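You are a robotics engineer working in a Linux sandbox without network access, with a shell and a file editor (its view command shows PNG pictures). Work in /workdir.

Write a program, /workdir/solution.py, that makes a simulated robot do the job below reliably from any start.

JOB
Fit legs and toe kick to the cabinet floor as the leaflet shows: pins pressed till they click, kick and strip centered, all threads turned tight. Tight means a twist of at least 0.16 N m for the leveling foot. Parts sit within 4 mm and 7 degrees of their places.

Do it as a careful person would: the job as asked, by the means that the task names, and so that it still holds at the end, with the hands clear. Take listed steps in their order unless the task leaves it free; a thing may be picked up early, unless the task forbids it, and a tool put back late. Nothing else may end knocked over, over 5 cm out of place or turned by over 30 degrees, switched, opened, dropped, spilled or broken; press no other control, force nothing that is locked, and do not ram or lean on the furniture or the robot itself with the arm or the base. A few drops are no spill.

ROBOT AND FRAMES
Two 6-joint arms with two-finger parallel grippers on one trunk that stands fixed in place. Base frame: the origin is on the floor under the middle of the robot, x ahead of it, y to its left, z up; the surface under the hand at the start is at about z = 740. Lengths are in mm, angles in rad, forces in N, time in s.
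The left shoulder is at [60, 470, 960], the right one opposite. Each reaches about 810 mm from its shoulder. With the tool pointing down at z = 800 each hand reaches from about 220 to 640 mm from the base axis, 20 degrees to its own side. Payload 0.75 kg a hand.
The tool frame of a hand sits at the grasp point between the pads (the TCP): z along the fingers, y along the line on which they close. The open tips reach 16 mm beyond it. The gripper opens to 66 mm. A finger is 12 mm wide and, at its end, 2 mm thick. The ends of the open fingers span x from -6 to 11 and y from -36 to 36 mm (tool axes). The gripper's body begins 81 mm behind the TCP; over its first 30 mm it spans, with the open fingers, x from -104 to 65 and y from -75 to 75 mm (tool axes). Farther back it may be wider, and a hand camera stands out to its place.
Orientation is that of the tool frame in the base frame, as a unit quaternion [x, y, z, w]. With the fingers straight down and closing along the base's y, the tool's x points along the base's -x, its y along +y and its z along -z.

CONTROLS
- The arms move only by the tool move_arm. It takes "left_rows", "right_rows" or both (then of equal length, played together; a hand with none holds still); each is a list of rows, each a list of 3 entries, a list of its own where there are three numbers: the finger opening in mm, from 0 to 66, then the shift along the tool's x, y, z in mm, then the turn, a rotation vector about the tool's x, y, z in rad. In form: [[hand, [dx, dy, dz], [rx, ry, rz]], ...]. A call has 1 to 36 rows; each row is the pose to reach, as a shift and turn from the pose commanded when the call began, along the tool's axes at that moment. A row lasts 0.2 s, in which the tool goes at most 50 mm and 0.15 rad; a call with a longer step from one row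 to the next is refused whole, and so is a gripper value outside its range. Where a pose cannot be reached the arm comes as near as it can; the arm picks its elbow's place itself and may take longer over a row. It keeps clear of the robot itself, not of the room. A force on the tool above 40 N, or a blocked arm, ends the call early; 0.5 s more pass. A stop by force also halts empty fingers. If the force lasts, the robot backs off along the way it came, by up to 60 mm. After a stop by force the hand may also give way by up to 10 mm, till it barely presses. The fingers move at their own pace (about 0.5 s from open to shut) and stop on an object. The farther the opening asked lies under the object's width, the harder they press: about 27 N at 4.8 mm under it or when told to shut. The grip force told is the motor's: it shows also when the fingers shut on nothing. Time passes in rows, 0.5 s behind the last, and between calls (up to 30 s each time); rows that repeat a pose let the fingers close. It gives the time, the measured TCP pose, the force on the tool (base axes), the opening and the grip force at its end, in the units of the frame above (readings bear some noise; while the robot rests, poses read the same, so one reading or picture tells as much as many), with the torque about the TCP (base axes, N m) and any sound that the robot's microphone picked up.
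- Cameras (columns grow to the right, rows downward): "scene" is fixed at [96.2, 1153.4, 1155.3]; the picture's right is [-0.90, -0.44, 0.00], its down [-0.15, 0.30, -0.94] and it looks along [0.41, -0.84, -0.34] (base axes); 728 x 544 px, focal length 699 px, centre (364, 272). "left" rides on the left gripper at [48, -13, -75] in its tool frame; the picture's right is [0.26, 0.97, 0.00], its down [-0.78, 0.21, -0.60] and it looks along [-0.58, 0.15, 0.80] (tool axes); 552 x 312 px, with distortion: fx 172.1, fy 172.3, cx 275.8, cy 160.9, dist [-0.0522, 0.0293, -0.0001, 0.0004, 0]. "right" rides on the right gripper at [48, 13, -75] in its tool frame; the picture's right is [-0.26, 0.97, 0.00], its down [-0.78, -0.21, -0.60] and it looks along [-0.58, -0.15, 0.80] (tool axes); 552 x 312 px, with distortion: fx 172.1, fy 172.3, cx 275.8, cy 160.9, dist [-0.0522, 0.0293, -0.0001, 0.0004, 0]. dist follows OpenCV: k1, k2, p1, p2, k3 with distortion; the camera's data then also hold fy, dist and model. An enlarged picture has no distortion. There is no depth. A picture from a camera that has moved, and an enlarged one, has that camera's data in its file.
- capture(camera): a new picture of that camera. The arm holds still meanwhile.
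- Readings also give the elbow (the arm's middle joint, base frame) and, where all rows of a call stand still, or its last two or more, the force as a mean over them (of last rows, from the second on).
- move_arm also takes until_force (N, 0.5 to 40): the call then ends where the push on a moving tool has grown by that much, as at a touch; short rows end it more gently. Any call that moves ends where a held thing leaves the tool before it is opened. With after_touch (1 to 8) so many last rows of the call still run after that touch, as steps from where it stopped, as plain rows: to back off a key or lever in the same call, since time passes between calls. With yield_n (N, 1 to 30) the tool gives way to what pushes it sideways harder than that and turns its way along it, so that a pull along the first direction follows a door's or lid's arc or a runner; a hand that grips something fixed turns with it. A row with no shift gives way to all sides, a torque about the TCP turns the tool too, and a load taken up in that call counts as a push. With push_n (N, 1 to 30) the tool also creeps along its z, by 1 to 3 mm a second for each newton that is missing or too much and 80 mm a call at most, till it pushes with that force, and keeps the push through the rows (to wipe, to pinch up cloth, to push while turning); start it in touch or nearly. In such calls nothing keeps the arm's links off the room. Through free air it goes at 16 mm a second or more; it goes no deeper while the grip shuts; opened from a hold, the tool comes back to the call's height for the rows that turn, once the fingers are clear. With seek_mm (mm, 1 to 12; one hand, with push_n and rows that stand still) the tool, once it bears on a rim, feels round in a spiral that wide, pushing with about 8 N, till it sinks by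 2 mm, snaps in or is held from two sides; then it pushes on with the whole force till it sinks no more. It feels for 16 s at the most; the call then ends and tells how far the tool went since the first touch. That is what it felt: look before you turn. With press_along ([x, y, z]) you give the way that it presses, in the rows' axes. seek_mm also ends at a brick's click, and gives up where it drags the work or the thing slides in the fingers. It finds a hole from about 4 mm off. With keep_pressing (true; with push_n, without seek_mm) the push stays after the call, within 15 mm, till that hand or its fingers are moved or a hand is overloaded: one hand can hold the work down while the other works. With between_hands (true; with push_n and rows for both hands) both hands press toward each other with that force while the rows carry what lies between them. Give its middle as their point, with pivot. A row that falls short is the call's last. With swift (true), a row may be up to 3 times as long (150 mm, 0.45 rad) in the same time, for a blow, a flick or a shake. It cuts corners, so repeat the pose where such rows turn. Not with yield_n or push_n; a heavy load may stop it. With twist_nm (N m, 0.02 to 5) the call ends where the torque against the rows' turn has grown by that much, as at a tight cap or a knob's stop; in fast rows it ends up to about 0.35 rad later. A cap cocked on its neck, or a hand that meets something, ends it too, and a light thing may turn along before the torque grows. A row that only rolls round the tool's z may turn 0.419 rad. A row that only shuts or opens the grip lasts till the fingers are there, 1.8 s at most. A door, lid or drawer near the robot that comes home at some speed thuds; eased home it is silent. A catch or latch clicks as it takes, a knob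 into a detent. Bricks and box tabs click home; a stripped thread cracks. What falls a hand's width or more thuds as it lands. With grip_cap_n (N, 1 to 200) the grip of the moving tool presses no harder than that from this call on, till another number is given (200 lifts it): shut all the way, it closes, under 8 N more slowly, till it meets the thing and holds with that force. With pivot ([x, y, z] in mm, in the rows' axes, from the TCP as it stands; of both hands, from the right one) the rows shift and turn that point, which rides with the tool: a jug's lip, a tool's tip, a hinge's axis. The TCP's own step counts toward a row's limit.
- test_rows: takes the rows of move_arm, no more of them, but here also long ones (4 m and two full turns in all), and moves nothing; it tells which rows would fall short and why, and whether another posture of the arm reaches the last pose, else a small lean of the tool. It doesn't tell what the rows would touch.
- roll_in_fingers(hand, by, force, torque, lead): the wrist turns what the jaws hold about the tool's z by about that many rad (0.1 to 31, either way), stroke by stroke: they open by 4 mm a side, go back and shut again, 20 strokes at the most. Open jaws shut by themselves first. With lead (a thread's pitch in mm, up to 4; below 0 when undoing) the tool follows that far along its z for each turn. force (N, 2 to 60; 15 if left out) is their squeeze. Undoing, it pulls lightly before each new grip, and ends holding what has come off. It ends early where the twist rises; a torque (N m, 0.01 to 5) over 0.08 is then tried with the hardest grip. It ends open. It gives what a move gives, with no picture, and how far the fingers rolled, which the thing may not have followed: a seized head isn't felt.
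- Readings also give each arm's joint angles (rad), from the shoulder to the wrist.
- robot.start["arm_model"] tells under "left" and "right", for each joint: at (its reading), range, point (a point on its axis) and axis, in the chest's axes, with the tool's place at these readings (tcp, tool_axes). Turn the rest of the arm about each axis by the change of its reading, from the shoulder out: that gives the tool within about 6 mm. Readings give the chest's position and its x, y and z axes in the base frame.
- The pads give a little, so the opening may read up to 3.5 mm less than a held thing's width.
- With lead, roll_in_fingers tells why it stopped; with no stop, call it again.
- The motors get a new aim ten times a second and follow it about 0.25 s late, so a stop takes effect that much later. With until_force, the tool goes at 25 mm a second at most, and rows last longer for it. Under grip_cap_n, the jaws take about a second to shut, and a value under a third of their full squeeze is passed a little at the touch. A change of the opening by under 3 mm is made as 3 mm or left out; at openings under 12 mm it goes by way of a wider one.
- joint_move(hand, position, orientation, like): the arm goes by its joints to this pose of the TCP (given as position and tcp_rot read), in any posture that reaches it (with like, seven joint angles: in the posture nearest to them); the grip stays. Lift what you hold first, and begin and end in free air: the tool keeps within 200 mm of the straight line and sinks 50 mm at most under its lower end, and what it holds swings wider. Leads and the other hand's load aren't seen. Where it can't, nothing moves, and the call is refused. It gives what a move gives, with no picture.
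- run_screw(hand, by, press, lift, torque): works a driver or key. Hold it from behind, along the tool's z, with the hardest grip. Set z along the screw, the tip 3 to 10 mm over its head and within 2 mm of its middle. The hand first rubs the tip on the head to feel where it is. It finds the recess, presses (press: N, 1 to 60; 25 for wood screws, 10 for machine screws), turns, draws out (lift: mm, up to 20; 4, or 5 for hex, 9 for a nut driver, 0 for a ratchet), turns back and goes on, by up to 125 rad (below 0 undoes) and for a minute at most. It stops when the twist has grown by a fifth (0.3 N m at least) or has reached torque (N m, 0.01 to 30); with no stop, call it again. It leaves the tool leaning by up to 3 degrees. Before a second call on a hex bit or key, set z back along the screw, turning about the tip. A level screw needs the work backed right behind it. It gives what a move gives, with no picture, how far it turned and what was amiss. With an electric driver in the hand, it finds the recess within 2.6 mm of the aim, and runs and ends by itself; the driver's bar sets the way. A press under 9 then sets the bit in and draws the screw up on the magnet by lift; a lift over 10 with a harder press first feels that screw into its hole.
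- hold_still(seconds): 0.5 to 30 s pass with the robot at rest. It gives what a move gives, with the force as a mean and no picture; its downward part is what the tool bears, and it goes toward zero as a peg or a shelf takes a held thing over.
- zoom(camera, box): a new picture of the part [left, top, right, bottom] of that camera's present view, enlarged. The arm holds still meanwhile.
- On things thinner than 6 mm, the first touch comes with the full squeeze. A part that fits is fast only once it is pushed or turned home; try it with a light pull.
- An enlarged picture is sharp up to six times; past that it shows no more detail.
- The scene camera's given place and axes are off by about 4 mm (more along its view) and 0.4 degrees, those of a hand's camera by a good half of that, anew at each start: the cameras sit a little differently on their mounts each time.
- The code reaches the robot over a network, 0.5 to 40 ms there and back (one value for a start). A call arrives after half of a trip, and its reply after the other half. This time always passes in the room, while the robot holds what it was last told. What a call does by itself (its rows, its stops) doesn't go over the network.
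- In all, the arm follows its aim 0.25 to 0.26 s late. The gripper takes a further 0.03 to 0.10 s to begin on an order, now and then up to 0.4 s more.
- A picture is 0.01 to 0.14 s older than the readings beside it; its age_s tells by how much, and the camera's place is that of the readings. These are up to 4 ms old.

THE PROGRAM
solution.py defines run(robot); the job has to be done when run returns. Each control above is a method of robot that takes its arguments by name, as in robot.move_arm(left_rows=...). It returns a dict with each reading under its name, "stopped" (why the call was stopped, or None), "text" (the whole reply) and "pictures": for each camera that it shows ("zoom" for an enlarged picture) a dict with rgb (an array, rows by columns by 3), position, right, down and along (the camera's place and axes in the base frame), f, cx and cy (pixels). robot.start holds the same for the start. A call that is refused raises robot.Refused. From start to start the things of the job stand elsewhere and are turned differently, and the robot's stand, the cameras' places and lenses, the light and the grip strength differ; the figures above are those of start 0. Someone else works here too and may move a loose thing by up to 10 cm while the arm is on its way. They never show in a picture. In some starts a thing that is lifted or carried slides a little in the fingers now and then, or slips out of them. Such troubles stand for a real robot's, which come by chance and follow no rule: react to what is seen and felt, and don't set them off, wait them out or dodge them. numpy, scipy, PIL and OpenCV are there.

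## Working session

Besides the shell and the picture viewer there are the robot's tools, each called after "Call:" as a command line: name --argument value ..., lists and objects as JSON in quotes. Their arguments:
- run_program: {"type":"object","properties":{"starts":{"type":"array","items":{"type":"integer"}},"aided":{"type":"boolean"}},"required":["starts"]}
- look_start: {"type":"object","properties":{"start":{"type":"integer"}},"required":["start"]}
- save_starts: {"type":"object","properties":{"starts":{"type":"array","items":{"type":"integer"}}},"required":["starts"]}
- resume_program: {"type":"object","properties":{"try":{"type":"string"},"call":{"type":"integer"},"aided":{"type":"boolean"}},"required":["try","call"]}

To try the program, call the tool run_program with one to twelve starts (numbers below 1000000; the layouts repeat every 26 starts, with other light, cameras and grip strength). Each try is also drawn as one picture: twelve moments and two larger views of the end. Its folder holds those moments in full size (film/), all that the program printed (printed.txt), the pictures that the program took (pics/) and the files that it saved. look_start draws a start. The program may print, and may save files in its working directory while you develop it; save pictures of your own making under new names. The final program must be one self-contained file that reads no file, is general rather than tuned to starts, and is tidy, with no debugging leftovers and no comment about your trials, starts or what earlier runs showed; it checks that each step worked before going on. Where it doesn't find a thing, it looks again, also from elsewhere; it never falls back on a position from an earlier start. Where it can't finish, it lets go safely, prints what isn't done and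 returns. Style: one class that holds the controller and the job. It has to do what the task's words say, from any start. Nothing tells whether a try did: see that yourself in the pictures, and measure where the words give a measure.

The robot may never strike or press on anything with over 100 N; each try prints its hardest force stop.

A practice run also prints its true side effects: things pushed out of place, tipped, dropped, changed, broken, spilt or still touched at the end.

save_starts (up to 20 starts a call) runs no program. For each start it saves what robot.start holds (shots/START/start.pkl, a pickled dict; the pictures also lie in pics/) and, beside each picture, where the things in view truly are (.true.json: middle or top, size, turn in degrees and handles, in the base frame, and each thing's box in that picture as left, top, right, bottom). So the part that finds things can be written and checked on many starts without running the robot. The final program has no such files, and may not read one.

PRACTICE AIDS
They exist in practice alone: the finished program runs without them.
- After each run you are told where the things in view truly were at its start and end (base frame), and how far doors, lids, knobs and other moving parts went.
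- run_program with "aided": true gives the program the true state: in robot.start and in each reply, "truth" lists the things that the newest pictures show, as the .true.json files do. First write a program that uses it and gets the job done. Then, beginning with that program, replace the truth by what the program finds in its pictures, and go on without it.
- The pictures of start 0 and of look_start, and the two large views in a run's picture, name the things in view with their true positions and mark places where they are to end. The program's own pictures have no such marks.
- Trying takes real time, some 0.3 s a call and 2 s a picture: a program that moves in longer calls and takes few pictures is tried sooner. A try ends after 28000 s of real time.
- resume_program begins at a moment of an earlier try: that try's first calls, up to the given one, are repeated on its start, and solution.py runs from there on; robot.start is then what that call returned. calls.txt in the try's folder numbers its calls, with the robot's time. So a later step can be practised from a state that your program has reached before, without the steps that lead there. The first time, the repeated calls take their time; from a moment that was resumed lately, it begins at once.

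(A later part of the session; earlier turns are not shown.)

Call:
run_program --starts '[13,14,15,16,17,18,19,20,21,22]'

```text
start 13: the program ran to its end; ended at 765 s after 494 calls; force stops 2, the hardest at 46 N; side effects: none; picture: runs/035_start13/film.png
truly, at the start (base frame, mm): cabinet floor panel middle [338.0, 35.0, 749.0], turned -90.0 degrees; leg socket middle [309.0, 310.0, 757.0], turned -41.0 degrees; square leg middle [347.0, -209.0, 791.0], turned -162.0 degrees; leg socket middle [424.0, 559.0, 757.0], turned 33.0 degrees; square leg middle [402.0, -193.0, 791.0], turned -69.0 degrees; leg socket middle [438.0, 283.0, 757.0], turned -1.0 degrees; square leg middle [430.0, -302.0, 791.0], turned -47.0 degrees; leg socket middle [595.0, 343.0, 757.0], turned 84.0 degrees; square leg middle [638.0, -139.0, 791.0], turned -100.0 degrees; toe kick clip middle [655.0, 89.0, 754.0], turned 179.0 degrees; toe kick clip middle [470.0, 393.0, 754.0], turned -176.0 degrees; toe kick middle [590.0, 42.0, 786.0], turned -90.0 degrees; sealing strip middle [503.0, 49.0, 748.0], turned -93.0 degrees; locking pin middle [255.0, 471.0, 748.0], turned 24.0 degrees; leveling foot middle [360.0, -388.0, 752.0], turned 84.0 degrees; locking pin middle [351.0, 589.0, 748.0], turned 67.0 degrees
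truly, at the end (base frame, mm): cabinet floor panel middle [336.0, 33.0, 749.0], turned -90.0 degrees; leg socket middle [251.0, -100.0, 766.0], turned 90.0 degrees; square leg middle [390.0, 184.0, 813.0], turned 90.0 degrees; leg socket middle [391.0, 166.0, 766.0], turned -90.0 degrees; square leg middle [391.0, -117.0, 813.0], turned -90.0 degrees; leg socket middle [391.0, -99.0, 766.0], turned 90.0 degrees; square leg middle [252.0, 184.0, 813.0], turned 179.0 degrees; leg socket middle [251.0, 166.0, 766.0], turned -91.0 degrees; square leg middle [251.0, -117.0, 813.0], turned -90.0 degrees; toe kick clip middle [655.0, 89.0, 754.0], turned 179.0 degrees; toe kick clip middle [404.0, 184.0, 798.0], turned -90.0 degrees; toe kick middle [590.0, 42.0, 786.0], turned -90.0 degrees; sealing strip middle [503.0, 49.0, 748.0], turned -93.0 degrees; locking pin middle [251.0, 139.0, 761.0], turned -76.0 degrees; leveling foot middle [360.0, -388.0, 752.0], turned 84.0 degrees; locking pin middle [391.0, 140.0, 761.0], turned -136.0 degrees
Stopped because no hand can bring a clip to its place. Not done: clip 2, foot 1, foot 2, foot 3, foot 4, kick 1, strip 1.

start 14: the program ran to its end; ended at 1294 s after 837 calls; force stops 0; side effects: none; picture: runs/035_start14/film.png
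truly, at the start (base frame, mm): cabinet floor panel middle [419.0, 79.0, 749.0], turned -87.0 degrees; leg socket middle [315.0, 352.0, 757.0], turned 24.0 degrees; square leg middle [491.0, -255.0, 791.0], turned 29.0 degrees; leg socket middle [299.0, 457.0, 757.0], turned -1.0 degrees; square leg middle [375.0, -243.0, 791.0], turned -15.0 degrees; leg socket middle [585.0, 386.0, 757.0], turned -76.0 degrees; square leg middle [444.0, -178.0, 791.0], turned -34.0 degrees; leg socket middle [503.0, 344.0, 757.0], turned -118.0 degrees; square leg middle [400.0, -318.0, 791.0], turned -121.0 degrees; toe kick clip middle [743.0, 366.0, 754.0], turned -138.0 degrees; toe kick clip middle [639.0, 512.0, 754.0], turned -89.0 degrees; toe kick middle [686.0, 69.0, 786.0], turned -81.0 degrees; sealing strip middle [586.0, 116.0, 748.0], turned -87.0 degrees; locking pin middle [420.0, 461.0, 748.0], turned 78.0 degrees; leveling foot middle [480.0, -360.0, 752.0], turned 113.0 degrees; locking pin middle [517.0, 596.0, 748.0], turned -72.0 degrees
truly, at the end (base frame, mm): cabinet floor panel middle [422.0, 80.0, 749.0], turned -87.0 degrees; leg socket middle [329.0, 208.0, 766.0], turned -87.0 degrees; square leg middle [468.0, 233.0, 813.0], turned 91.0 degrees; leg socket middle [344.0, -57.0, 766.0], turned 93.0 degrees; square leg middle [345.0, -75.0, 813.0], turned -87.0 degrees; leg socket middle [484.0, -49.0, 766.0], turned 92.0 degrees; square leg middle [485.0, -66.0, 813.0], turned -88.0 degrees; leg socket middle [469.0, 216.0, 766.0], turned -88.0 degrees; square leg middle [328.0, 226.0, 813.0], turned 3.0 degrees; toe kick clip middle [499.0, -66.0, 798.0], turned -89.0 degrees; toe kick clip middle [482.0, 233.0, 798.0], turned -90.0 degrees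; toe kick middle [686.0, 69.0, 786.0], turned -81.0 degrees; sealing strip middle [586.0, 116.0, 748.0], turned -87.0 degrees; locking pin middle [483.0, -22.0, 761.0], turned 158.0 degrees; leveling foot middle [485.0, -66.0, 864.0], turned 144.0 degrees; locking pin middle [471.0, 189.0, 762.0], turned -133.0 degrees
Stopped because no hand can bring a foot to its place. Not done: foot 3, foot 4, kick 1, strip 1.

start 15: the program ran to its end; ended at 1376 s after 897 calls; force stops 2, the hardest at 50 N; side effects: none; picture: runs/035_start15/film.png
truly, at the start (base frame, mm): cabinet floor panel middle [405.0, 209.0, 749.0], turned -93.0 degrees; leg socket middle [363.0, 720.0, 757.0], turned -163.0 degrees; square leg middle [552.0, -210.0, 791.0], turned 79.0 degrees; leg socket middle [604.0, 663.0, 757.0], turned 18.0 degrees; square leg middle [497.0, -45.0, 791.0], turned 100.0 degrees; leg socket middle [309.0, 523.0, 757.0], turned 3.0 degrees; square leg middle [320.0, -83.0, 791.0], turned -139.0 degrees; leg socket middle [602.0, 551.0, 757.0], turned 123.0 degrees; square leg middle [333.0, -332.0, 791.0], turned 135.0 degrees; toe kick clip middle [667.0, 367.0, 754.0], turned -9.0 degrees; toe kick clip middle [583.0, 451.0, 754.0], turned -166.0 degrees; toe kick middle [647.0, 125.0, 786.0], turned -92.0 degrees; sealing strip middle [579.0, 187.0, 748.0], turned -91.0 degrees; locking pin middle [511.0, 515.0, 748.0], turned 122.0 degrees; leveling foot middle [398.0, -114.0, 752.0], turned 5.0 degrees; locking pin middle [444.0, 572.0, 748.0], turned -115.0 degrees
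truly, at the end (base frame, mm): cabinet floor panel middle [404.0, 209.0, 749.0], turned -93.0 degrees; leg socket middle [312.0, 82.0, 766.0], turned 85.0 degrees; square leg middle [310.0, 64.0, 813.0], turned 174.0 degrees; leg socket middle [466.0, 339.0, 766.0], turned -93.0 degrees; square leg middle [452.0, 57.0, 813.0], turned 177.0 degrees; leg socket middle [326.0, 347.0, 766.0], turned -95.0 degrees; square leg middle [469.0, 356.0, 813.0], turned 177.0 degrees; leg socket middle [451.0, 74.0, 766.0], turned 87.0 degrees; square leg middle [328.0, 364.0, 813.0], turned -6.0 degrees; toe kick clip middle [464.0, 56.0, 798.0], turned -93.0 degrees; toe kick clip middle [482.0, 356.0, 798.0], turned -93.0 degrees; toe kick middle [497.0, 205.0, 825.0], turned -93.0 degrees; sealing strip middle [500.0, 205.0, 861.0], turned -93.0 degrees; locking pin middle [453.0, 100.0, 762.0], turned 74.0 degrees; leveling foot middle [471.0, 356.0, 865.0], turned -3.0 degrees; locking pin middle [465.0, 312.0, 762.0], turned -94.0 degrees

start 16: the program ran to its end; ended at 1378 s after 906 calls; force stops 1, the hardest at 47 N; side effects: none; picture: runs/035_start16/film.png
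truly, at the start (base frame, mm): cabinet floor panel middle [399.0, 140.0, 749.0], turned -88.0 degrees; leg socket middle [356.0, 402.0, 757.0], turned -45.0 degrees; square leg middle [278.0, -89.0, 791.0], turned -170.0 degrees; leg socket middle [335.0, 488.0, 757.0], turned 10.0 degrees; square leg middle [485.0, -393.0, 791.0], turned 2.0 degrees; leg socket middle [514.0, 675.0, 757.0], turned -25.0 degrees; square leg middle [569.0, -340.0, 791.0], turned -58.0 degrees; leg socket middle [779.0, 323.0, 757.0], turned 20.0 degrees; square leg middle [531.0, -230.0, 791.0], turned 140.0 degrees; toe kick clip middle [552.0, 461.0, 754.0], turned 97.0 degrees; toe kick clip middle [651.0, 548.0, 754.0], turned 87.0 degrees; toe kick middle [637.0, 58.0, 786.0], turned -96.0 degrees; sealing strip middle [577.0, 174.0, 748.0], turned -89.0 degrees; locking pin middle [416.0, 494.0, 748.0], turned -83.0 degrees; leveling foot middle [466.0, -130.0, 752.0], turned -60.0 degrees; locking pin middle [692.0, 359.0, 748.0], turned -160.0 degrees
truly, at the end (base frame, mm): cabinet floor panel middle [398.0, 140.0, 749.0], turned -88.0 degrees; leg socket middle [308.0, 270.0, 766.0], turned -89.0 degrees; square leg middle [447.0, 293.0, 813.0], turned -178.0 degrees; leg socket middle [458.0, 10.0, 766.0], turned 92.0 degrees; square leg middle [320.0, -13.0, 813.0], turned -87.0 degrees; leg socket middle [448.0, 275.0, 766.0], turned -88.0 degrees; square leg middle [459.0, -7.0, 813.0], turned 2.0 degrees; leg socket middle [319.0, 5.0, 766.0], turned 92.0 degrees; square leg middle [308.0, 287.0, 813.0], turned 90.0 degrees; toe kick clip middle [461.0, 293.0, 798.0], turned -88.0 degrees; toe kick clip middle [472.0, -7.0, 798.0], turned -88.0 degrees; toe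 kick middle [489.0, 146.0, 826.0], turned -88.0 degrees; sealing strip middle [491.0, 146.0, 862.0], turned -88.0 degrees; locking pin middle [449.0, 248.0, 762.0], turned -87.0 degrees; leveling foot middle [448.0, 293.0, 864.0], turned -71.0 degrees; locking pin middle [457.0, 37.0, 762.0], turned 64.0 degrees

start 17: the program ran to its end; ended at 1636 s after 1060 calls; force stops 5, the hardest at 49 N; side effects: none; picture: runs/035_start17/film.png
truly, at the start (base frame, mm): cabinet floor panel middle [411.0, 80.0, 749.0], turned -93.0 degrees; leg socket middle [329.0, 366.0, 757.0], turned 4.0 degrees; square leg middle [675.0, -138.0, 791.0], turned -1.0 degrees; leg socket middle [320.0, 612.0, 757.0], turned 24.0 degrees; square leg middle [283.0, -148.0, 791.0], turned 89.0 degrees; leg socket middle [566.0, 623.0, 757.0], turned -33.0 degrees; square leg middle [450.0, -217.0, 791.0], turned 122.0 degrees; leg socket middle [577.0, 342.0, 757.0], turned -161.0 degrees; square leg middle [524.0, -245.0, 791.0], turned 90.0 degrees; toe kick clip middle [720.0, 409.0, 754.0], turned -118.0 degrees; toe kick clip middle [440.0, 393.0, 754.0], turned -163.0 degrees; toe kick middle [675.0, 125.0, 786.0], turned -80.0 degrees; sealing strip middle [585.0, 102.0, 748.0], turned -89.0 degrees; locking pin middle [506.0, 395.0, 748.0], turned 20.0 degrees; leveling foot middle [312.0, -212.0, 752.0], turned -157.0 degrees; locking pin middle [626.0, 521.0, 748.0], turned -159.0 degrees
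truly, at the end (base frame, mm): cabinet floor panel middle [353.0, 83.0, 749.0], turned -109.0 degrees; leg socket middle [229.0, -14.0, 766.0], turned 69.0 degrees; square leg middle [223.0, -30.0, 813.0], turned -21.0 degrees; leg socket middle [317.0, 236.0, 766.0], turned -111.0 degrees; square leg middle [455.0, 206.0, 813.0], turned 71.0 degrees; leg socket middle [449.0, 189.0, 766.0], turned -109.0 degrees; square leg middle [355.0, -77.0, 813.0], turned 71.0 degrees; leg socket middle [360.0, -60.0, 766.0], turned 71.0 degrees; square leg middle [323.0, 253.0, 813.0], turned -22.0 degrees; toe kick clip middle [367.0, -81.0, 798.0], turned -109.0 degrees; toe kick clip middle [467.0, 201.0, 798.0], turned -109.0 degrees; toe kick middle [439.0, 54.0, 826.0], turned -109.0 degrees; sealing strip middle [441.0, 53.0, 862.0], turned -109.0 degrees; locking pin middle [308.0, 211.0, 761.0], turned -105.0 degrees; leveling foot middle [355.0, -77.0, 864.0], turned 174.0 degrees; locking pin middle [440.0, 165.0, 762.0], turned -169.0 degrees

start 18: the program ran to its end; ended at 1517 s after 990 calls; force stops 0; side effects: none; picture: runs/035_start18/film.png
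truly, at the start (base frame, mm): cabinet floor panel middle [415.0, 100.0, 749.0], turned -90.0 degrees; leg socket middle [307.0, 358.0, 757.0], turned 91.0 degrees; square leg middle [455.0, -171.0, 791.0], turned 165.0 degrees; leg socket middle [342.0, 452.0, 757.0], turned -5.0 degrees; square leg middle [537.0, -181.0, 791.0], turned 158.0 degrees; leg socket middle [565.0, 370.0, 757.0], turned 123.0 degrees; square leg middle [418.0, -412.0, 791.0], turned 78.0 degrees; leg socket middle [697.0, 246.0, 757.0], turned -89.0 degrees; square leg middle [664.0, -185.0, 791.0], turned 84.0 degrees; toe kick clip middle [341.0, 635.0, 754.0], turned 146.0 degrees; toe kick clip middle [508.0, 617.0, 754.0], turned 61.0 degrees; toe kick middle [643.0, 73.0, 786.0], turned -90.0 degrees; sealing strip middle [582.0, 118.0, 748.0], turned -90.0 degrees; locking pin middle [680.0, 448.0, 748.0], turned 6.0 degrees; leveling foot middle [582.0, -295.0, 752.0], turned -4.0 degrees; locking pin middle [638.0, 528.0, 748.0], turned 141.0 degrees
truly, at the end (base frame, mm): cabinet floor panel middle [416.0, 100.0, 749.0], turned -90.0 degrees; leg socket middle [330.0, 233.0, 766.0], turned -91.0 degrees; square leg middle [471.0, 250.0, 813.0], turned 90.0 degrees; leg socket middle [470.0, 233.0, 766.0], turned -90.0 degrees; square leg middle [471.0, -50.0, 813.0], turned -180.0 degrees; leg socket middle [471.0, -32.0, 766.0], turned 90.0 degrees; square leg middle [331.0, 250.0, 813.0], turned -2.0 degrees; leg socket middle [332.0, -32.0, 766.0], turned 89.0 degrees; square leg middle [331.0, -50.0, 813.0], turned 88.0 degrees; toe kick clip middle [485.0, -50.0, 798.0], turned -90.0 degrees; toe kick clip middle [484.0, 250.0, 798.0], turned -90.0 degrees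; toe kick middle [507.0, 102.0, 826.0], turned -90.0 degrees; sealing strip middle [509.0, 102.0, 862.0], turned -90.0 degrees; leveling foot middle [472.0, -50.0, 864.0], turned 31.0 degrees; locking pin middle [471.0, -6.0, 762.0], turned 175.0 degrees; leveling foot middle [471.0, 250.0, 864.0], turned -154.0 degrees

start 19: the program ran to its end; ended at 1491 s after 994 calls; force stops 0; side effects: none; picture: runs/035_start19/film.png
truly, at the start (base frame, mm): cabinet floor panel middle [397.0, 141.0, 749.0], turned -93.0 degrees; leg socket middle [304.0, 418.0, 757.0], turned -8.0 degrees; square leg middle [442.0, -213.0, 791.0], turned 104.0 degrees; leg socket middle [309.0, 493.0, 757.0], turned 3.0 degrees; square leg middle [404.0, -278.0, 791.0], turned -3.0 degrees; leg socket middle [432.0, 413.0, 757.0], turned 49.0 degrees; square leg middle [585.0, -129.0, 791.0], turned -163.0 degrees; leg socket middle [716.0, 539.0, 757.0], turned 35.0 degrees; square leg middle [520.0, -108.0, 791.0], turned -162.0 degrees; toe kick clip middle [591.0, 466.0, 754.0], turned 107.0 degrees; toe kick clip middle [451.0, 709.0, 754.0], turned -84.0 degrees; toe kick middle [644.0, 112.0, 786.0], turned -90.0 degrees; sealing strip middle [707.0, 193.0, 748.0], turned 92.0 degrees; locking pin middle [464.0, 627.0, 748.0], turned -45.0 degrees; leveling foot middle [579.0, -364.0, 752.0], turned 124.0 degrees; locking pin middle [446.0, 488.0, 748.0], turned -110.0 degrees
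truly, at the end (base frame, mm): cabinet floor panel middle [399.0, 142.0, 749.0], turned -93.0 degrees; leg socket middle [322.0, 279.0, 766.0], turned -95.0 degrees; square leg middle [463.0, 288.0, 813.0], turned 86.0 degrees; leg socket middle [445.0, 6.0, 766.0], turned 87.0 degrees; square leg middle [444.0, -11.0, 813.0], turned -4.0 degrees; leg socket middle [461.0, 271.0, 766.0], turned -93.0 degrees; square leg middle [305.0, -3.0, 813.0], turned 175.0 degrees; leg socket middle [306.0, 15.0, 766.0], turned 85.0 degrees; square leg middle [323.0, 297.0, 813.0], turned 175.0 degrees; toe kick clip middle [457.0, -12.0, 798.0], turned -94.0 degrees; toe kick clip middle [476.0, 287.0, 798.0], turned -94.0 degrees; toe kick middle [490.0, 139.0, 826.0], turned -94.0 degrees; sealing strip middle [491.0, 138.0, 862.0], turned 86.0 degrees; locking pin middle [320.0, 253.0, 763.0], turned -96.0 degrees; leveling foot middle [463.0, 288.0, 864.0], turned 121.0 degrees; locking pin middle [460.0, 244.0, 761.0], turned -89.0 degrees

start 20: the program ran to its end; ended at 744 s after 491 calls; force stops 2, the hardest at 49 N; side effects: none; picture: runs/035_start20/film.png
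truly, at the start (base frame, mm): cabinet floor panel middle [413.0, 187.0, 749.0], turned -88.0 degrees; leg socket middle [473.0, 424.0, 757.0], turned 3.0 degrees; square leg middle [499.0, -322.0, 791.0], turned 87.0 degrees; leg socket middle [337.0, 453.0, 757.0], turned -127.0 degrees; square leg middle [503.0, -47.0, 791.0], turned 20.0 degrees; leg socket middle [384.0, 538.0, 757.0], turned -175.0 degrees; square leg middle [416.0, -113.0, 791.0], turned -62.0 degrees; leg socket middle [681.0, 436.0, 757.0], turned -2.0 degrees; square leg middle [362.0, -284.0, 791.0], turned 102.0 degrees; toe kick clip middle [593.0, 450.0, 754.0], turned -88.0 degrees; toe kick clip middle [558.0, 540.0, 754.0], turned -98.0 degrees; toe kick middle [682.0, 200.0, 786.0], turned -87.0 degrees; sealing strip middle [589.0, 115.0, 748.0], turned -85.0 degrees; locking pin middle [593.0, 613.0, 748.0], turned 35.0 degrees; leveling foot middle [350.0, -57.0, 752.0], turned 57.0 degrees; locking pin middle [427.0, 695.0, 748.0], turned -74.0 degrees
truly, at the end (base frame, mm): cabinet floor panel middle [413.0, 187.0, 749.0], turned -88.0 degrees; leg socket middle [463.0, 321.0, 766.0], turned -88.0 degrees; square leg middle [474.0, 40.0, 813.0], turned 92.0 degrees; leg socket middle [323.0, 316.0, 766.0], turned -87.0 degrees; square leg middle [334.0, 33.0, 813.0], turned 2.0 degrees; leg socket middle [473.0, 57.0, 766.0], turned 92.0 degrees; square leg middle [462.0, 339.0, 813.0], turned -179.0 degrees; leg socket middle [333.0, 51.0, 766.0], turned 92.0 degrees; square leg middle [322.0, 334.0, 813.0], turned 3.0 degrees; toe kick clip middle [487.0, 40.0, 798.0], turned -89.0 degrees; toe kick clip middle [475.0, 339.0, 798.0], turned -89.0 degrees; toe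 kick middle [682.0, 200.0, 786.0], turned -87.0 degrees; sealing strip middle [589.0, 115.0, 748.0], turned -85.0 degrees; leveling foot middle [350.0, -57.0, 752.0], turned 57.0 degrees; locking pin middle [464.0, 295.0, 761.0], turned -117.0 degrees; leveling foot middle [515.0, -176.0, 752.0], turned 91.0 degrees
Stopped because no free way for the left hand. Not done: foot 1, foot 2, foot 3, foot 4, kick 1, strip 1.
The left hand stays where it is: no free way for the left hand.

start 21: the program ran to its end; ended at 912 s after 560 calls; force stops 2, the hardest at 46 N; side effects: leg socket2 on the floor; picture: runs/035_start21/film.png
truly, at the start (base frame, mm): cabinet floor panel middle [385.0, 209.0, 749.0], turned -91.0 degrees; leg socket middle [360.0, 461.0, 757.0], turned -167.0 degrees; square leg middle [398.0, -201.0, 791.0], turned 154.0 degrees; leg socket middle [343.0, 549.0, 757.0], turned -16.0 degrees; square leg middle [292.0, -67.0, 791.0], turned 59.0 degrees; leg socket middle [678.0, 486.0, 757.0], turned 23.0 degrees; square leg middle [502.0, -65.0, 791.0], turned 12.0 degrees; leg socket middle [568.0, 529.0, 757.0], turned 24.0 degrees; square leg middle [293.0, -169.0, 791.0], turned -157.0 degrees; toe kick clip middle [464.0, 471.0, 754.0], turned -37.0 degrees; toe kick clip middle [446.0, 726.0, 754.0], turned -51.0 degrees; toe kick middle [675.0, 212.0, 786.0], turned -84.0 degrees; sealing strip middle [599.0, 210.0, 748.0], turned -93.0 degrees; locking pin middle [471.0, 655.0, 748.0], turned 128.0 degrees; leveling foot middle [403.0, -65.0, 752.0], turned -138.0 degrees; locking pin middle [676.0, 607.0, 748.0], turned -55.0 degrees
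truly, at the end (base frame, mm): cabinet floor panel middle [372.0, 193.0, 749.0], turned -90.0 degrees; leg socket middle [428.0, 60.0, 766.0], turned 90.0 degrees; square leg middle [398.0, -201.0, 791.0], turned 154.0 degrees; leg socket middle [287.0, 324.0, 766.0], turned -89.0 degrees; square leg middle [292.0, -67.0, 791.0], turned 59.0 degrees; leg socket middle [419.0, -149.0, 17.0], turned -29.0 degrees; square leg middle [502.0, -65.0, 791.0], turned 12.0 degrees; leg socket middle [426.0, 325.0, 766.0], turned -90.0 degrees; square leg middle [293.0, -169.0, 791.0], turned -157.0 degrees; toe kick clip middle [464.0, 471.0, 754.0], turned -37.0 degrees; toe kick clip middle [446.0, 726.0, 754.0], turned -51.0 degrees; toe kick middle [675.0, 212.0, 786.0], turned -84.0 degrees; sealing strip middle [599.0, 210.0, 748.0], turned -93.0 degrees; locking pin middle [427.0, 299.0, 761.0], turned -66.0 degrees; leveling foot middle [403.0, -67.0, 752.0], turned -138.0 degrees; locking pin middle [428.0, 87.0, 761.0], turned 71.0 degrees
Stopped because the socket was not seen where it should be. Not done: pin 4, leg 1, leg 2, leg 3, leg 4, clip 1, clip 2, foot 1, foot 2, foot 3, foot 4, kick 1, strip 1.

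start 22: the program ran to its end; ended at 6081 s after 4234 calls; force stops 1, the hardest at 48 N; side effects: none; picture: runs/035_start22/film.png
truly, at the start (base frame, mm): cabinet floor panel middle [420.0, 166.0, 749.0], turned -89.0 degrees; leg socket middle [309.0, 449.0, 757.0], turned -107.0 degrees; square leg middle [551.0, -292.0, 791.0], turned -88.0 degrees; leg socket middle [654.0, 611.0, 757.0], turned 73.0 degrees; square leg middle [582.0, -104.0, 791.0], turned -134.0 degrees; leg socket middle [472.0, 645.0, 757.0], turned 87.0 degrees; square leg middle [663.0, -137.0, 791.0], turned 70.0 degrees; leg socket middle [514.0, 436.0, 757.0], turned -103.0 degrees; square leg middle [503.0, -136.0, 791.0], turned -148.0 degrees; toe kick clip middle [649.0, 345.0, 754.0], turned 6.0 degrees; toe kick clip middle [617.0, 499.0, 754.0], turned -33.0 degrees; toe kick middle [655.0, 104.0, 786.0], turned -88.0 degrees; sealing strip middle [593.0, 151.0, 748.0], turned -91.0 degrees; locking pin middle [310.0, 523.0, 748.0], turned -94.0 degrees; leveling foot middle [312.0, -218.0, 752.0], turned -178.0 degrees; locking pin middle [382.0, 617.0, 748.0], turned 24.0 degrees
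truly, at the end (base frame, mm): cabinet floor panel middle [421.0, 165.0, 749.0], turned -89.0 degrees; leg socket middle [339.0, 31.0, 766.0], turned 90.0 degrees; square leg middle [332.0, 313.0, 813.0], turned -90.0 degrees; leg socket middle [479.0, 34.0, 766.0], turned 90.0 degrees; square leg middle [479.0, 16.0, 813.0], turned -90.0 degrees; leg socket middle [332.0, 296.0, 766.0], turned -90.0 degrees; square leg middle [339.0, 13.0, 813.0], turned 1.0 degrees; leg socket middle [472.0, 299.0, 766.0], turned -90.0 degrees; square leg middle [473.0, 316.0, 813.0], turned 179.0 degrees; toe kick clip middle [492.0, 16.0, 798.0], turned -90.0 degrees; toe kick clip middle [486.0, 316.0, 798.0], turned -92.0 degrees; toe kick middle [594.0, 204.0, 746.0], turned -89.0 degrees; sealing strip middle [390.0, 166.0, 766.0], turned -89.0 degrees; locking pin middle [478.0, 60.0, 762.0], turned 91.0 degrees; leveling foot middle [473.0, 316.0, 864.0], turned 166.0 degrees; locking pin middle [473.0, 272.0, 762.0], turned -117.0 degrees
Stopped because the kick could not be taken. Not done: kick 1, strip 1.
```

```bash
cd /workdir; for s in 13 14 15 16 17 18 19 20 21 22; do echo "== $s"; grep -E "THINGS" runs/035_start$s/log.txt | cut -c1-260; grep -E "TROUBLE|TEXT|rediscover|follow_panel|  ->" runs/035_start$s/log.txt | grep -v -E "heard: snap$|torque grew" | cut -c1-190 | awk '{k=$0; sub(/^\[[^]]*\]/,"",k); if(c[k]++<1) print}' | head -12; done
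```

```text
== 13
[ 569 #78] THINGS kick:0.76 leaflet:0.72 strip:0.94 block:0.88 pin:0.80 pin:0.76 pin:0.74 pin:0.73 socket:0.78 socket:0.72 socket:0.71 socket:0.70 foot:0.83 foot:0.82 foot:0.74 foot:0.65 clip:0.75 clip:0.64 leg:0.63 leg:0.55 leg:0.51 leg:0.50 MB 290
[1632 #243] TEXT move_arm heard: snap | stopped in row 15 (right hand): the force on the tool passed its limit at 43 N (the readings are from after the stop); the commanded pose is now the m
[2128 #289] TEXT move_arm stopped in row 19 (right hand): the force on the tool passed its limit at 46 N (the readings are from after the stop); the commanded pose is now the measured one
[3156 #491] TROUBLE RuntimeError('no hand can bring a clip to its place') bring:1957 < insert:1994
== 14
[ 563 #78] THINGS kick:0.67 leaflet:0.71 strip:0.95 block:0.87 pin:0.73 pin:0.70 pin:0.67 pin:0.67 socket:0.80 socket:0.77 socket:0.75 socket:0.74 foot:0.81 foot:0.79 foot:0.78 foot:0.70 clip:0.68 clip:0.64 leg:0.53 leg:0.52 leg:0.47 leg:0.43 MB 280
[2162 #311] TROUBLE RuntimeError('the pin did not go in') enter:1673 < insert:1996
[5660 #836] rediscover foot [301.9 421.9 752. ]
[5660 #836] TROUBLE RuntimeError('no hand can bring a foot to its place') bring:1957 < insert:1994
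== 15
[ 544 #78] THINGS kick:0.76 leaflet:0.85 strip:0.96 block:0.93 pin:0.79 pin:0.77 pin:0.75 pin:0.74 socket:0.85 socket:0.80 socket:0.76 socket:0.74 foot:0.86 foot:0.86 foot:0.85 foot:0.85 clip:0.77 clip:0.73 leg:0.70 leg:0.65 leg:0.61 leg:0.54 MB 282
[1735 #254] TEXT move_arm stopped in row 8 (left hand): the force on the tool passed its limit at 45 N (the readings are from after the stop); the commanded pose is now the measured one
[2151 #303] TEXT move_arm stopped in row 13 (left hand): the force on the tool passed its limit at 50 N (the readings are from after the stop); the commanded pose is now the measured one
[2743 #426] rediscover clip [654.  490.8 754. ]
[5458 #803] TROUBLE RuntimeError('the kick has slid in the fingers') sight_held:1539 < sight_target:1601 < aim:1617 < hook:1680 < insert:1992
[5482 #804] TEXT move_arm stopped in row 10 (left hand): the force on the tool changed by as much as was asked; the commanded pose now lies on the row's line, as far along as the tool got
== 16
[ 574 #78] THINGS kick:0.78 leaflet:0.80 strip:0.96 block:0.92 pin:0.80 pin:0.79 pin:0.78 pin:0.72 socket:0.81 socket:0.79 socket:0.78 socket:0.76 foot:0.89 foot:0.88 foot:0.88 foot:0.88 clip:0.75 clip:0.75 leg:0.69 leg:0.67 leg:0.66 leg:0.55 MB 280
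[2294 #305] TEXT move_arm stopped in row 17 (left hand): the force on the tool passed its limit at 47 N (the readings are from after the stop); the commanded pose is now the measured one
[5669 #809] TROUBLE RuntimeError('the kick has slid in the fingers') sight_held:1539 < sight_target:1601 < aim:1617 < hook:1680 < insert:1992
[5691 #810] TEXT move_arm stopped in row 11 (left hand): the force on the tool changed by as much as was asked; the commanded pose now lies on the row's line, as far along as the tool got
== 17
[ 539 #78] THINGS kick:0.72 leaflet:0.83 strip:0.95 block:0.87 pin:0.77 pin:0.76 pin:0.73 pin:0.72 socket:0.75 socket:0.73 socket:0.73 socket:0.72 foot:0.84 foot:0.83 foot:0.81 foot:0.81 clip:0.70 clip:0.66 leg:0.68 leg:0.62 leg:0.60 leg:0.60 MB 282
[1861 #253] TEXT move_arm stopped in row 20 (right hand): the force on the tool passed its limit at 47 N (the readings are from after the stop); the commanded pose is now the measured one
[1973 #269] TEXT move_arm stopped in row 3 (right hand): the force on the tool passed its limit at 40 N (the readings are from after the stop); the commanded pose is now the measured one
[2004 #271] TEXT move_arm stopped in row 5 (right hand): the force on the tool passed its limit at 40 N (the readings are from after the stop); the commanded pose is now the measured one
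[2004 #271] TROUBLE RuntimeError('the right hand was stopped on its way') travel:1074 < hover:1487 < aim:1616 < enter:1661 < insert:1996
[2087 #275] TEXT move_arm stopped in row 1 (right hand): the force on the tool changed by as much as was asked; the commanded pose now lies on the row's line, as far along as the tool got
[2131 #286] rediscover pin [413.2 -57.  772.1]
[2294 #312] follow_panel [414.3  75.  758. ]
[2320 #314]   -> [357.8  79.2 758. ] -109.61
[2491 #328] TEXT move_arm stopped in row 17 (right hand): the force on the tool passed its limit at 42 N (the readings are from after the stop); the commanded pose is now the measured one
[2632 #342] TROUBLE RuntimeError('a pin did not click') press:1786
[2664 #352] rediscover pin [ 410.6 -164.5  748. ]
[3460 #447] TEXT move_arm stopped in row 10 (left hand): the force on the tool passed its limit at 49 N (the readings are from after the stop); the commanded pose is now the measured one
== 18
[ 564 #78] THINGS kick:0.77 leaflet:0.80 strip:0.95 block:0.90 pin:0.80 pin:0.77 pin:0.77 pin:0.75 socket:0.81 socket:0.81 socket:0.77 socket:0.75 foot:0.86 foot:0.86 foot:0.85 foot:0.81 clip:0.72 clip:0.72 leg:0.71 leg:0.69 leg:0.65 leg:0.63 MB 281
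[4579 #682] rediscover foot [ 625.7 -255.9  752. ]
[5931 #871] TROUBLE RuntimeError('the kick has slid in the fingers') sight_held:1539 < sight_target:1601 < aim:1617 < hook:1680 < insert:1992
== 19
[ 577 #78] THINGS kick:0.73 leaflet:0.82 strip:0.94 block:0.89 pin:0.80 pin:0.78 pin:0.78 pin:0.72 socket:0.78 socket:0.75 socket:0.74 socket:0.71 foot:0.86 foot:0.85 foot:0.80 foot:0.60 clip:0.75 clip:0.74 leg:0.66 leg:0.62 leg:0.62 leg:0.58 MB 285
[3966 #604] rediscover foot [ 672.6 -178.   752. ]
[5800 #851] TROUBLE RuntimeError('the kick has slid in the fingers') sight_held:1539 < sight_target:1601 < aim:1617 < hook:1680 < insert:1992
[5825 #852] TEXT move_arm stopped in row 10 (left hand): the force on the tool changed by as much as was asked; the commanded pose now lies on the row's line, as far along as the tool got
== 20
[ 538 #78] THINGS kick:0.69 leaflet:0.78 strip:0.96 block:0.87 pin:0.76 pin:0.75 pin:0.72 pin:0.65 socket:0.76 socket:0.74 socket:0.69 socket:0.68 foot:0.86 foot:0.85 foot:0.84 foot:0.79 clip:0.67 clip:0.67 leg:0.66 leg:0.63 leg:0.60 leg:0.57 MB 282
[1174 #190] TEXT move_arm stopped in row 13 (left hand): the force on the tool passed its limit at 47 N (the readings are from after the stop); the commanded pose is now the measured one
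[1893 #265] TEXT move_arm stopped in row 8 (left hand): the force on the tool passed its limit at 49 N (the readings are from after the stop); the commanded pose is now the measured one
[3057 #491] TROUBLE RuntimeError('no free way for the left hand') travel:1068 < hover:1487 < pick:1548
[3058 #491] TROUBLE RuntimeError('no free way for the left hand') travel:1068 < park:1089
== 21
[ 572 #78] THINGS kick:0.76 leaflet:0.80 strip:0.91 block:0.91 pin:0.70 pin:0.70 pin:0.70 pin:0.62 socket:0.72 socket:0.71 socket:0.70 socket:0.70 foot:0.83 foot:0.83 foot:0.80 foot:0.78 clip:0.72 clip:0.72 leg:0.67 leg:0.64 leg:0.61 leg:0.56 MB 283
[1279 #201] TEXT move_arm stopped in row 11 (left hand): the force on the tool passed its limit at 46 N (the readings are from after the stop); the commanded pose is now the measured one
[1394 #218] follow_panel [383.1 205.2 758. ]
[1428 #220]   -> [365.8 178.2 758. ] -89.52
[2606 #356] TEXT move_arm stopped in row 12 (left hand): the force on the tool passed its limit at 45 N (the readings are from after the stop); the commanded pose is now the measured one
[2707 #374] follow_panel [365.8 178.2 758. ]
[2733 #375] TEXT move_arm heard: thud, thud
[2735 #376]   -> [369.8 189.  758. ] -89.84
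[2749 #379] follow_panel [369.8 189.  758. ]
[2759 #381]   -> [369.8 188.7 758. ] -89.83
[2773 #384] follow_panel [369.8 188.7 758. ]
[2783 #386]   -> [369.8 188.7 758. ] -89.81
[2783 #386] TROUBLE RuntimeError('the socket was not seen where it should be') aim:1621 < enter:1661 < insert:1996
== 22
[ 560 #78] THINGS kick:0.78 leaflet:0.91 strip:0.95 block:0.92 pin:0.81 pin:0.75 pin:0.75 pin:0.74 socket:0.83 socket:0.79 socket:0.78 socket:0.74 foot:0.89 foot:0.87 foot:0.87 foot:0.84 clip:0.79 clip:0.78 leg:0.73 leg:0.73 leg:0.73 leg:0.70 MB 280
[2103 #283] TEXT move_arm stopped in row 14 (left hand): the force on the tool passed its limit at 48 N (the readings are from after the stop); the commanded pose is now the measured one
[5359 #818] TROUBLE RuntimeError('the kick has slid in the fingers') sight_held:1539 < sight_target:1601 < aim:1617 < hook:1680 < insert:1992
[5384 #819] TEXT move_arm stopped in row 11 (left hand): the force on the tool changed by as much as was asked; the commanded pose now lies on the row's line, as far along as the tool got
[5659 #890] rediscover kick [552.  192.3 798. ]
[5909 #957] rediscover kick [551.2 194.2 798. ]
[6166 #1024] rediscover kick [551.  190.9 798. ]
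[6421 #1091] rediscover kick [551.7 190.9 798. ]
[6674 #1158] rediscover kick [552.5 196.3 798. ]
[6894 #1225] rediscover kick [552.1 195.  798. ]
[7129 #1292] rediscover kick [551.3 194.6 798. ]
[7378 #1359] rediscover kick [551. 194. 798.]
[7378 #1359] TROUBLE RuntimeError('the kick could not be taken') bring:1966 < insert:1991
```

```bash
cd /workdir; for p in "13 243" "13 289" "15 254" "15 303" "16 305" "20 190" "20 265" "21 201" "22 283"; do set -- $p; echo "== $1"; grep -B3 -A2 "#$2\] TEXT" runs/035_start$1/log.txt | cut -c1-130; done
```

```text
== 13
[1424 #236]   fit socket 0.0 0 [0. 0. 0. 0. 0. 0.] sd [30 30 30  2  2  2]
[1454 #238]   peck True [0. 0.] [-1.7 -0.3 -4.7]
[1467 #239]   sink 0.0 4.54 [ 1.4 -0.8  4.5  0.6 -0.4 -0. ] [-0.5 -3.6 12. ]
[1632 #243] TEXT move_arm heard: snap | stopped in row 15 (right hand): the force on the tool passed its limit at 43 N (the readin
[1632 #243]   push 2 [ 0.5 -0.4  0.6] [-1.2 -1.2  3. ]
[1649 #246] DONE pin 1 clock 343.7
== 13
[1959 #282]   peck False [0. 0.] [ 1.2 -0.7  3.3]
[1983 #284]   peck True [-0.3  0.5] [ 0.3 -1.1 -3.3]
[2001 #285]   sink 0.0 3.37 [-1.1 -0.2  3.4  0.1 -0.5  0.5] [-2.6 -6.4 15. ]
[2128 #289] TEXT move_arm stopped in row 19 (right hand): the force on the tool passed its limit at 46 N (the readings are from af
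[2128 #289]   push 2 [-0.7  0.2  3.6] [0.9 0.2 2. ]
[2159 #297]   fit pin 0.86 56 [-0.3  0.6  2.  -0.7 -0.2  0. ] sd [ 2  1  5  5  6 50]
== 15
[1586 #247]   fit socket 0.0 0 [0. 0. 0. 0. 0. 0.] sd [30 30 30  2  2  2]
[1612 #249]   peck True [0. 0.] [-0.3 -0.1 -4.1]
[1631 #250]   sink 0.0 2.96 [-0.3  0.4  3.   0.2 -0.5  0.3] [-4.   4.5 20.4]
[1735 #254] TEXT move_arm stopped in row 8 (left hand): the force on the tool passed its limit at 45 N (the readings are from afte
[1735 #254]   push 2 [ 0.  -0.3  1.3] [-0.8  1.5  2.4]
[1775 #261]   fit pin 0.92 55 [ 0.9  2.1  0.4 -0.2 -0.1  0. ] sd [ 2  1  6  5  6 50]
== 15
[2051 #296]   fit pin 0.75 56 [-0.3  0.4 -0.1  0.  -0.1  0. ] sd [3 4 6 3 3 4]
[2079 #298]   peck True [0. 0.] [-0.2 -0.6 -4.5]
[2088 #299]   sink 0.0 3.31 [ 0.9 -0.5  3.3  0.1 -0.  -0.5] [-8.5  7.3 17.8]
[2151 #303] TEXT move_arm stopped in row 13 (left hand): the force on the tool passed its limit at 50 N (the readings are from aft
[2151 #303]   push 3 [-0.6 -0.1  1.4] [-4.   3.5  1.4]
[2175 #310]   fit pin 0.89 60 [ 1.  -2.3 -0.3 -0.1 -0.1 -0. ] sd [ 2  1  5  5  6 50]
== 16
[2181 #298]   fit pin 0.92 17 [-0.1 -0.1 -0.   0.   0.  -0. ] sd [ 3  4 11  3  3  4]
[2199 #300]   peck True [0. 0.] [ 0.2 -0.3 -4.8]
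[2209 #301]   sink 0.0 1.03 [ 0.2 -0.   1.   0.3 -0.4 -0.4] [-3.4  5.  13.5]
[2294 #305] TEXT move_arm stopped in row 17 (left hand): the force on the tool passed its limit at 47 N (the readings are from aft
[2294 #305]   push 3 [-0.7 -0.3  1. ] [-1.4  1.5  2.5]
[2320 #312]   fit pin 0.89 59 [ 0.1 -1.  -1.  -0.2 -0.3  0. ] sd [ 2  1  6  5  6 50]
== 20
[1027 #183]   fit pin 0.76 59 [ 0.4  0.2  0.1  0.3 -0.3  0. ] sd [3 5 3 3 3 4]
[1047 #185]   peck True [0. 0.] [ 0.3 -0.  -3.9]
[1064 #186]   sink 0.0 3.81 [ 0.1 -0.4  3.8  0.4  0.2 -0.1] [-6.2  4.2 17.5]
[1174 #190] TEXT move_arm stopped in row 13 (left hand): the force on the tool passed its limit at 47 N (the readings are from aft
[1174 #190]   push 0 [-0.1  0.6  1.4] [-2.   1.5  1.9]
[1205 #197]   fit pin 0.87 59 [-0.6  0.1 -1.3  0.9  0.  -0. ] sd [ 2  1  6  5  6 50]
== 20
[1765 #258]   fit pin 0.84 63 [ 0.2 -0.2  1.4  0.1 -0.2  0. ] sd [2 5 3 3 3 4]
[1798 #260]   peck True [0. 0.] [-0.   0.1 -5.1]
[1811 #261]   sink 0.0 1.44 [ 0.2 -0.5  1.4  0.9 -0.1 -0.1] [-4.9  3.8 14.2]
[1893 #265] TEXT move_arm stopped in row 8 (left hand): the force on the tool passed its limit at 49 N (the readings are from afte
[1893 #265]   push 2 [ 0.  -0.1  1.1] [-1.   1.6  2.2]
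[1929 #272]   fit pin 0.88 59 [-0.1  0.6 -0.6 -0.1 -0.   0. ] sd [ 2  1  6  5  6 50]
== 21
[1166 #194]   fit pin 0.75 54 [ 0.9  0.4  0.1  0.1  0.1 -0. ] sd [3 5 3 3 3 4]
[1187 #196]   peck True [0. 0.] [-0.2  0.7 -6. ]
[1197 #197]   sink 0.0 1.39 [ 1.1 -0.1  1.4  0.5 -0.4  0.1] [-8.3  5.1 16.9]
[1279 #201] TEXT move_arm stopped in row 11 (left hand): the force on the tool passed its limit at 46 N (the readings are from aft
[1279 #201]   push 0 [0.  0.4 1.3] [ 0.1 -0.9  2.6]
[1308 #208]   fit pin 0.35 51 [ 3.1 -0.5  0.7 -0.1 -0.   0. ] sd [ 4  1 12  7  7 50]
== 22
[1942 #276]   fit pin 0.91 31 [ 0.6 -0.   1.3 -0.   0.1 -0. ] sd [2 6 3 3 3 4]
[1971 #278]   peck True [0. 0.] [ 0.1 -0.7 -3.4]
[1986 #279]   sink 0.0 4.79 [1.2 0.2 4.8 0.  0.8 0.1] [-8.3  8.7 17.7]
[2103 #283] TEXT move_arm stopped in row 14 (left hand): the force on the tool passed its limit at 48 N (the readings are from aft
[2103 #283]   push 3 [-0.6 -0.4  1.9] [-1.8  1.9  0.1]
[2124 #290]   fit pin 0.89 63 [-0.5  0.3 -1.2  0.3  0.1 -0. ] sd [ 2  1  5  5  6 50]
```

```bash
cd /workdir; awk '/#18[0-9]\]/{p=1} /#232\]/{p=0} p' runs/035_start21/log.txt | cut -c1-150 | sed 's/ sd .*//' | head -40; echo ...; awk '/#34[0-9]\]/{p=1} /#377\]/{p=0} p' runs/035_start21/log.txt | cut -c1-150| sed 's/ sd .*//' | head -40
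```

```text
[1106 #182]   fit pin 0.76 87 [-1.5  2.5 -0.5 -0.   0.   0.5]
[1113 #184] settle [-0.1 -0.8  0.1] trim [ 0. -0.  2.  1. -0.  1.]
[1124 #187]   fit pin 0.79 36 [-0.3  0.2 -1.2  0.1 -1.1  0.1]
[1155 #191]   fit pin 0.8 33 [-0.4  0.   0.6  0.  -0.7  0. ]
[1165 #193] settle [ 0.9  0.1 -0.7] trim [-3.  3. -4. -1.  0.  0.]
[1166 #194]   fit socket 0.79 264 [-0.3 -0.7  0.3  0.   0.   0.1]
[1166 #194]   fit pin 0.75 54 [ 0.9  0.4  0.1  0.1  0.1 -0. ]
[1187 #196]   peck True [0. 0.] [-0.2  0.7 -6. ]
[1197 #197]   sink 0.0 1.39 [ 1.1 -0.1  1.4  0.5 -0.4  0.1] [-8.3  5.1 16.9]
[1279 #201] TEXT move_arm stopped in row 11 (left hand): the force on the tool passed its limit at 46 N (the readings are from after the stop); the co
[1279 #201]   push 0 [0.  0.4 1.3] [ 0.1 -0.9  2.6]
[1308 #208]   fit pin 0.35 51 [ 3.1 -0.5  0.7 -0.1 -0.   0. ]
[1308 #208] RECOVER [('left', 0.0, False), ('right', 0.0, False)]
[1308 #208] PICK pin [440. 310. 762.] left cost 0.5 last True tilt 0 0 swing [0. 0. 0.] w 16.0 to [440. 310. 762.]
[1323 #211]   fit pin 0.87 69 [-0.7 -0.1  1.9 -0.2 -0.3 -0. ]
[1326 #212] settle [-1.2  0.5 -0.8] trim [-1. -2.  3.  2. -5. -0.]
[1352 #215]   fit pin 0.75 50 [ 0.1 -0.  -2.1 -0.4 -2.5 -0. ]
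[1394 #218]   fit pin 0.81 46 [-0.1  0.  -0.1 -0.3 -1.1 -0. ]
[1394 #218] follow_panel [383.1 205.2 758. ]
[1428 #220]   fit panel 0.4 513 [-17.6  -7.6   0.4   2.3  -0.2   2.9]
[1428 #220]   fit panel 0.89 458 [-2.3 -2.   0.4 -0.2  0.2  1.3]
[1428 #220]   fit panel 0.92 440 [-2.3  3.   0.4 -0.2  0.2 -1.7]
[1428 #220]   fit panel 0.89 453 [-2.4 -2.   0.4 -0.2  0.2 -4.7]
[1428 #220]   -> [365.8 178.2 758. ] -89.52
[1451 #223]   fit pin 0.75 48 [-0.1  0.   0.7 -0.   2.2 -0. ]
[1473 #226] settle [-0.7  0.9  2.1] trim [-1. -3. -3.  4.  6. -2.]
[1475 #227]   fit socket 0.78 258 [ 0.5 -0.4 -0.3 -0.  -0.  -0. ]
[1475 #227]   fit pin 0.71 42 [ 0.5 -0.1 -1.3  0.   0.1  0. ]
[1500 #229]   peck True [0. 0.] [ 0.8 -0.4 -4.1]
[1519 #230]   sink 0.0 0.94 [-0.2 -0.7  0.9  0.2  0.2 -0.1] [-1.1  1.  11.5]
[1546 #231] TEXT move_arm heard: snap
[1546 #231]   push 1 [-0.1  0.1 -0.3] [-0.7  1.  14.2]
[1572 #234] DONE pin 0 clock 355.6
[1572 #234] STATE pin0
[1572 #234] STEP pin 1
[1582 #234] PICK pin [679. 598. 748.] left cost 13.26 last False tilt 15 0 swing [0. 0. 0.] w 28.3 to [625. 575. 748.]
[1635 #237]   fit pin 0.64 76 [ 0.6  0.2  0.4  0.   0.  -0.5]
[1647 #239] settle [-0.1 -0.4  1.4] trim [-1.  2. -5.  4.  3. -4.]
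[1658 #242]   fit pin 0.76 71 [-0.2 -0.6 -0.7 -0.8  0.  -0.1]
[1693 #248] PICK pin [623. 576. 748.] left cost 8.01 last True tilt 50 40 swing [ 0.  0. -0.] w 16.0 to [422.  73. 762.]
...
[2421 #342]   fit pin 0.8 36 [-0.4  0.3 -0.4  0.2 -0.9  0.1]
[2448 #345]   fit pin 0.83 33 [-0.6  0.1  0.8  0.  -1.6  0. ]
[2473 #348] settle [0.4 0.  1. ] trim [ 2. -0. -6. -5.  5.  6.]
[2475 #349]   fit socket 0.86 296 [ 0.2 -1.9  0.5 -0.1  0.1 -0. ]
[2475 #349]   fit pin 0.86 39 [-0.1 -0.2  1.1 -0.1  0.2  0. ]
[2500 #351]   peck True [0. 0.] [ 0.4 -0.  -4.1]
[2512 #352]   sink 0.0 3.36 [ 0.1  0.3  3.4  0.   0.2 -0.6] [-2.6  5.1 15.7]
[2606 #356] TEXT move_arm stopped in row 12 (left hand): the force on the tool passed its limit at 45 N (the readings are from after the stop); the co
[2606 #356]   push 3 [-0.7 -0.9  2. ] [-3.   1.7  0.5]
[2634 #363]   fit pin 0.37 52 [ 3.9  1.2  1.1 -0.2  0.   0. ]
[2634 #363] RECOVER [('left', 0.0, False), ('right', 0.0, False)]
[2634 #363] PICK pin [282.  71. 762.] left cost 0.5 last True tilt 0 0 swing [0. 0. 0.] w 16.0 to [282.  71. 762.]
[2648 #366]   fit pin 0.9 70 [ 0.9  1.3  2.1  0.6 -0.7  0. ]
[2655 #368] settle [ 0.2 -0.2  0.9] trim [-1.  1. -1. -0. -0.  2.]
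[2675 #371]   fit pin 0.65 45 [ 0.   0.1 -0.6 -0.4  1.7  0. ]
[2707 #374]   fit pin 0.78 50 [ 0.1 -0.1 -1.  -0.5 -4.2 -0. ]
[2707 #374] follow_panel [365.8 178.2 758. ]
[2733 #375] TEXT move_arm heard: thud, thud
[2734 #376]   fit panel 0.94 476 [ 4.  10.8 -0.  -0.1  0.1 -0.3]
[2735 #376]   fit panel 0.94 485 [-1.   0.8 -0.1 -0.1  0.1 -0.3]
[2735 #376]   fit panel 0.92 499 [-1.   0.8 -0.1 -0.1  0.1  2.7]
[2735 #376]   fit panel 0.94 490 [-1.   0.8 -0.1 -0.1  0.1 -3.3]
[2735 #376]   -> [369.8 189.  758. ] -89.84
[2748 #379]   fit pin 0.72 48 [-0.2 -0.1  0.6  0.4 -0.5  0. ]
[2749 #379] follow_panel [369.8 189.  758. ]
[2758 #381]   fit panel 0.94 474 [ 0.  -0.3 -0.2 -0.   0.1  0. ]
[2758 #381]   fit panel 0.94 474 [ 0.  -0.3 -0.2 -0.   0.1  0. ]
[2759 #381]   fit panel 0.93 490 [ 0.  -0.3 -0.2 -0.   0.1  3. ]
[2759 #381]   fit panel 0.94 480 [ 0.  -0.3 -0.2 -0.   0.1 -3. ]
[2759 #381]   -> [369.8 188.7 758. ] -89.83
[2773 #384]   fit pin 0.73 47 [-0.1 -0.   0.2  0.3 -0.   0. ]
[2773 #384] follow_panel [369.8 188.7 758. ]
[2783 #386]   fit panel 0.94 474 [ 0.   0.1 -0.4 -0.1  0.   0. ]
[2783 #386]   fit panel 0.94 474 [ 0.   0.1 -0.4 -0.1  0.   0. ]
[2783 #386]   fit panel 0.92 490 [-0.   0.1 -0.4 -0.1  0.   3. ]
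[2783 #386]   fit panel 0.94 476 [ 0.   0.1 -0.4 -0.   0.  -3. ]
[2783 #386]   -> [369.8 188.7 758. ] -89.81
[2783 #386] TROUBLE RuntimeError('the socket was not seen where it should be') aim:1621 < enter:1661 < insert:1996
[2783 #386] RECOVER [('left', 14.4, True), ('right', 0.0, False)]
[2783 #386] ASIDE pin
```

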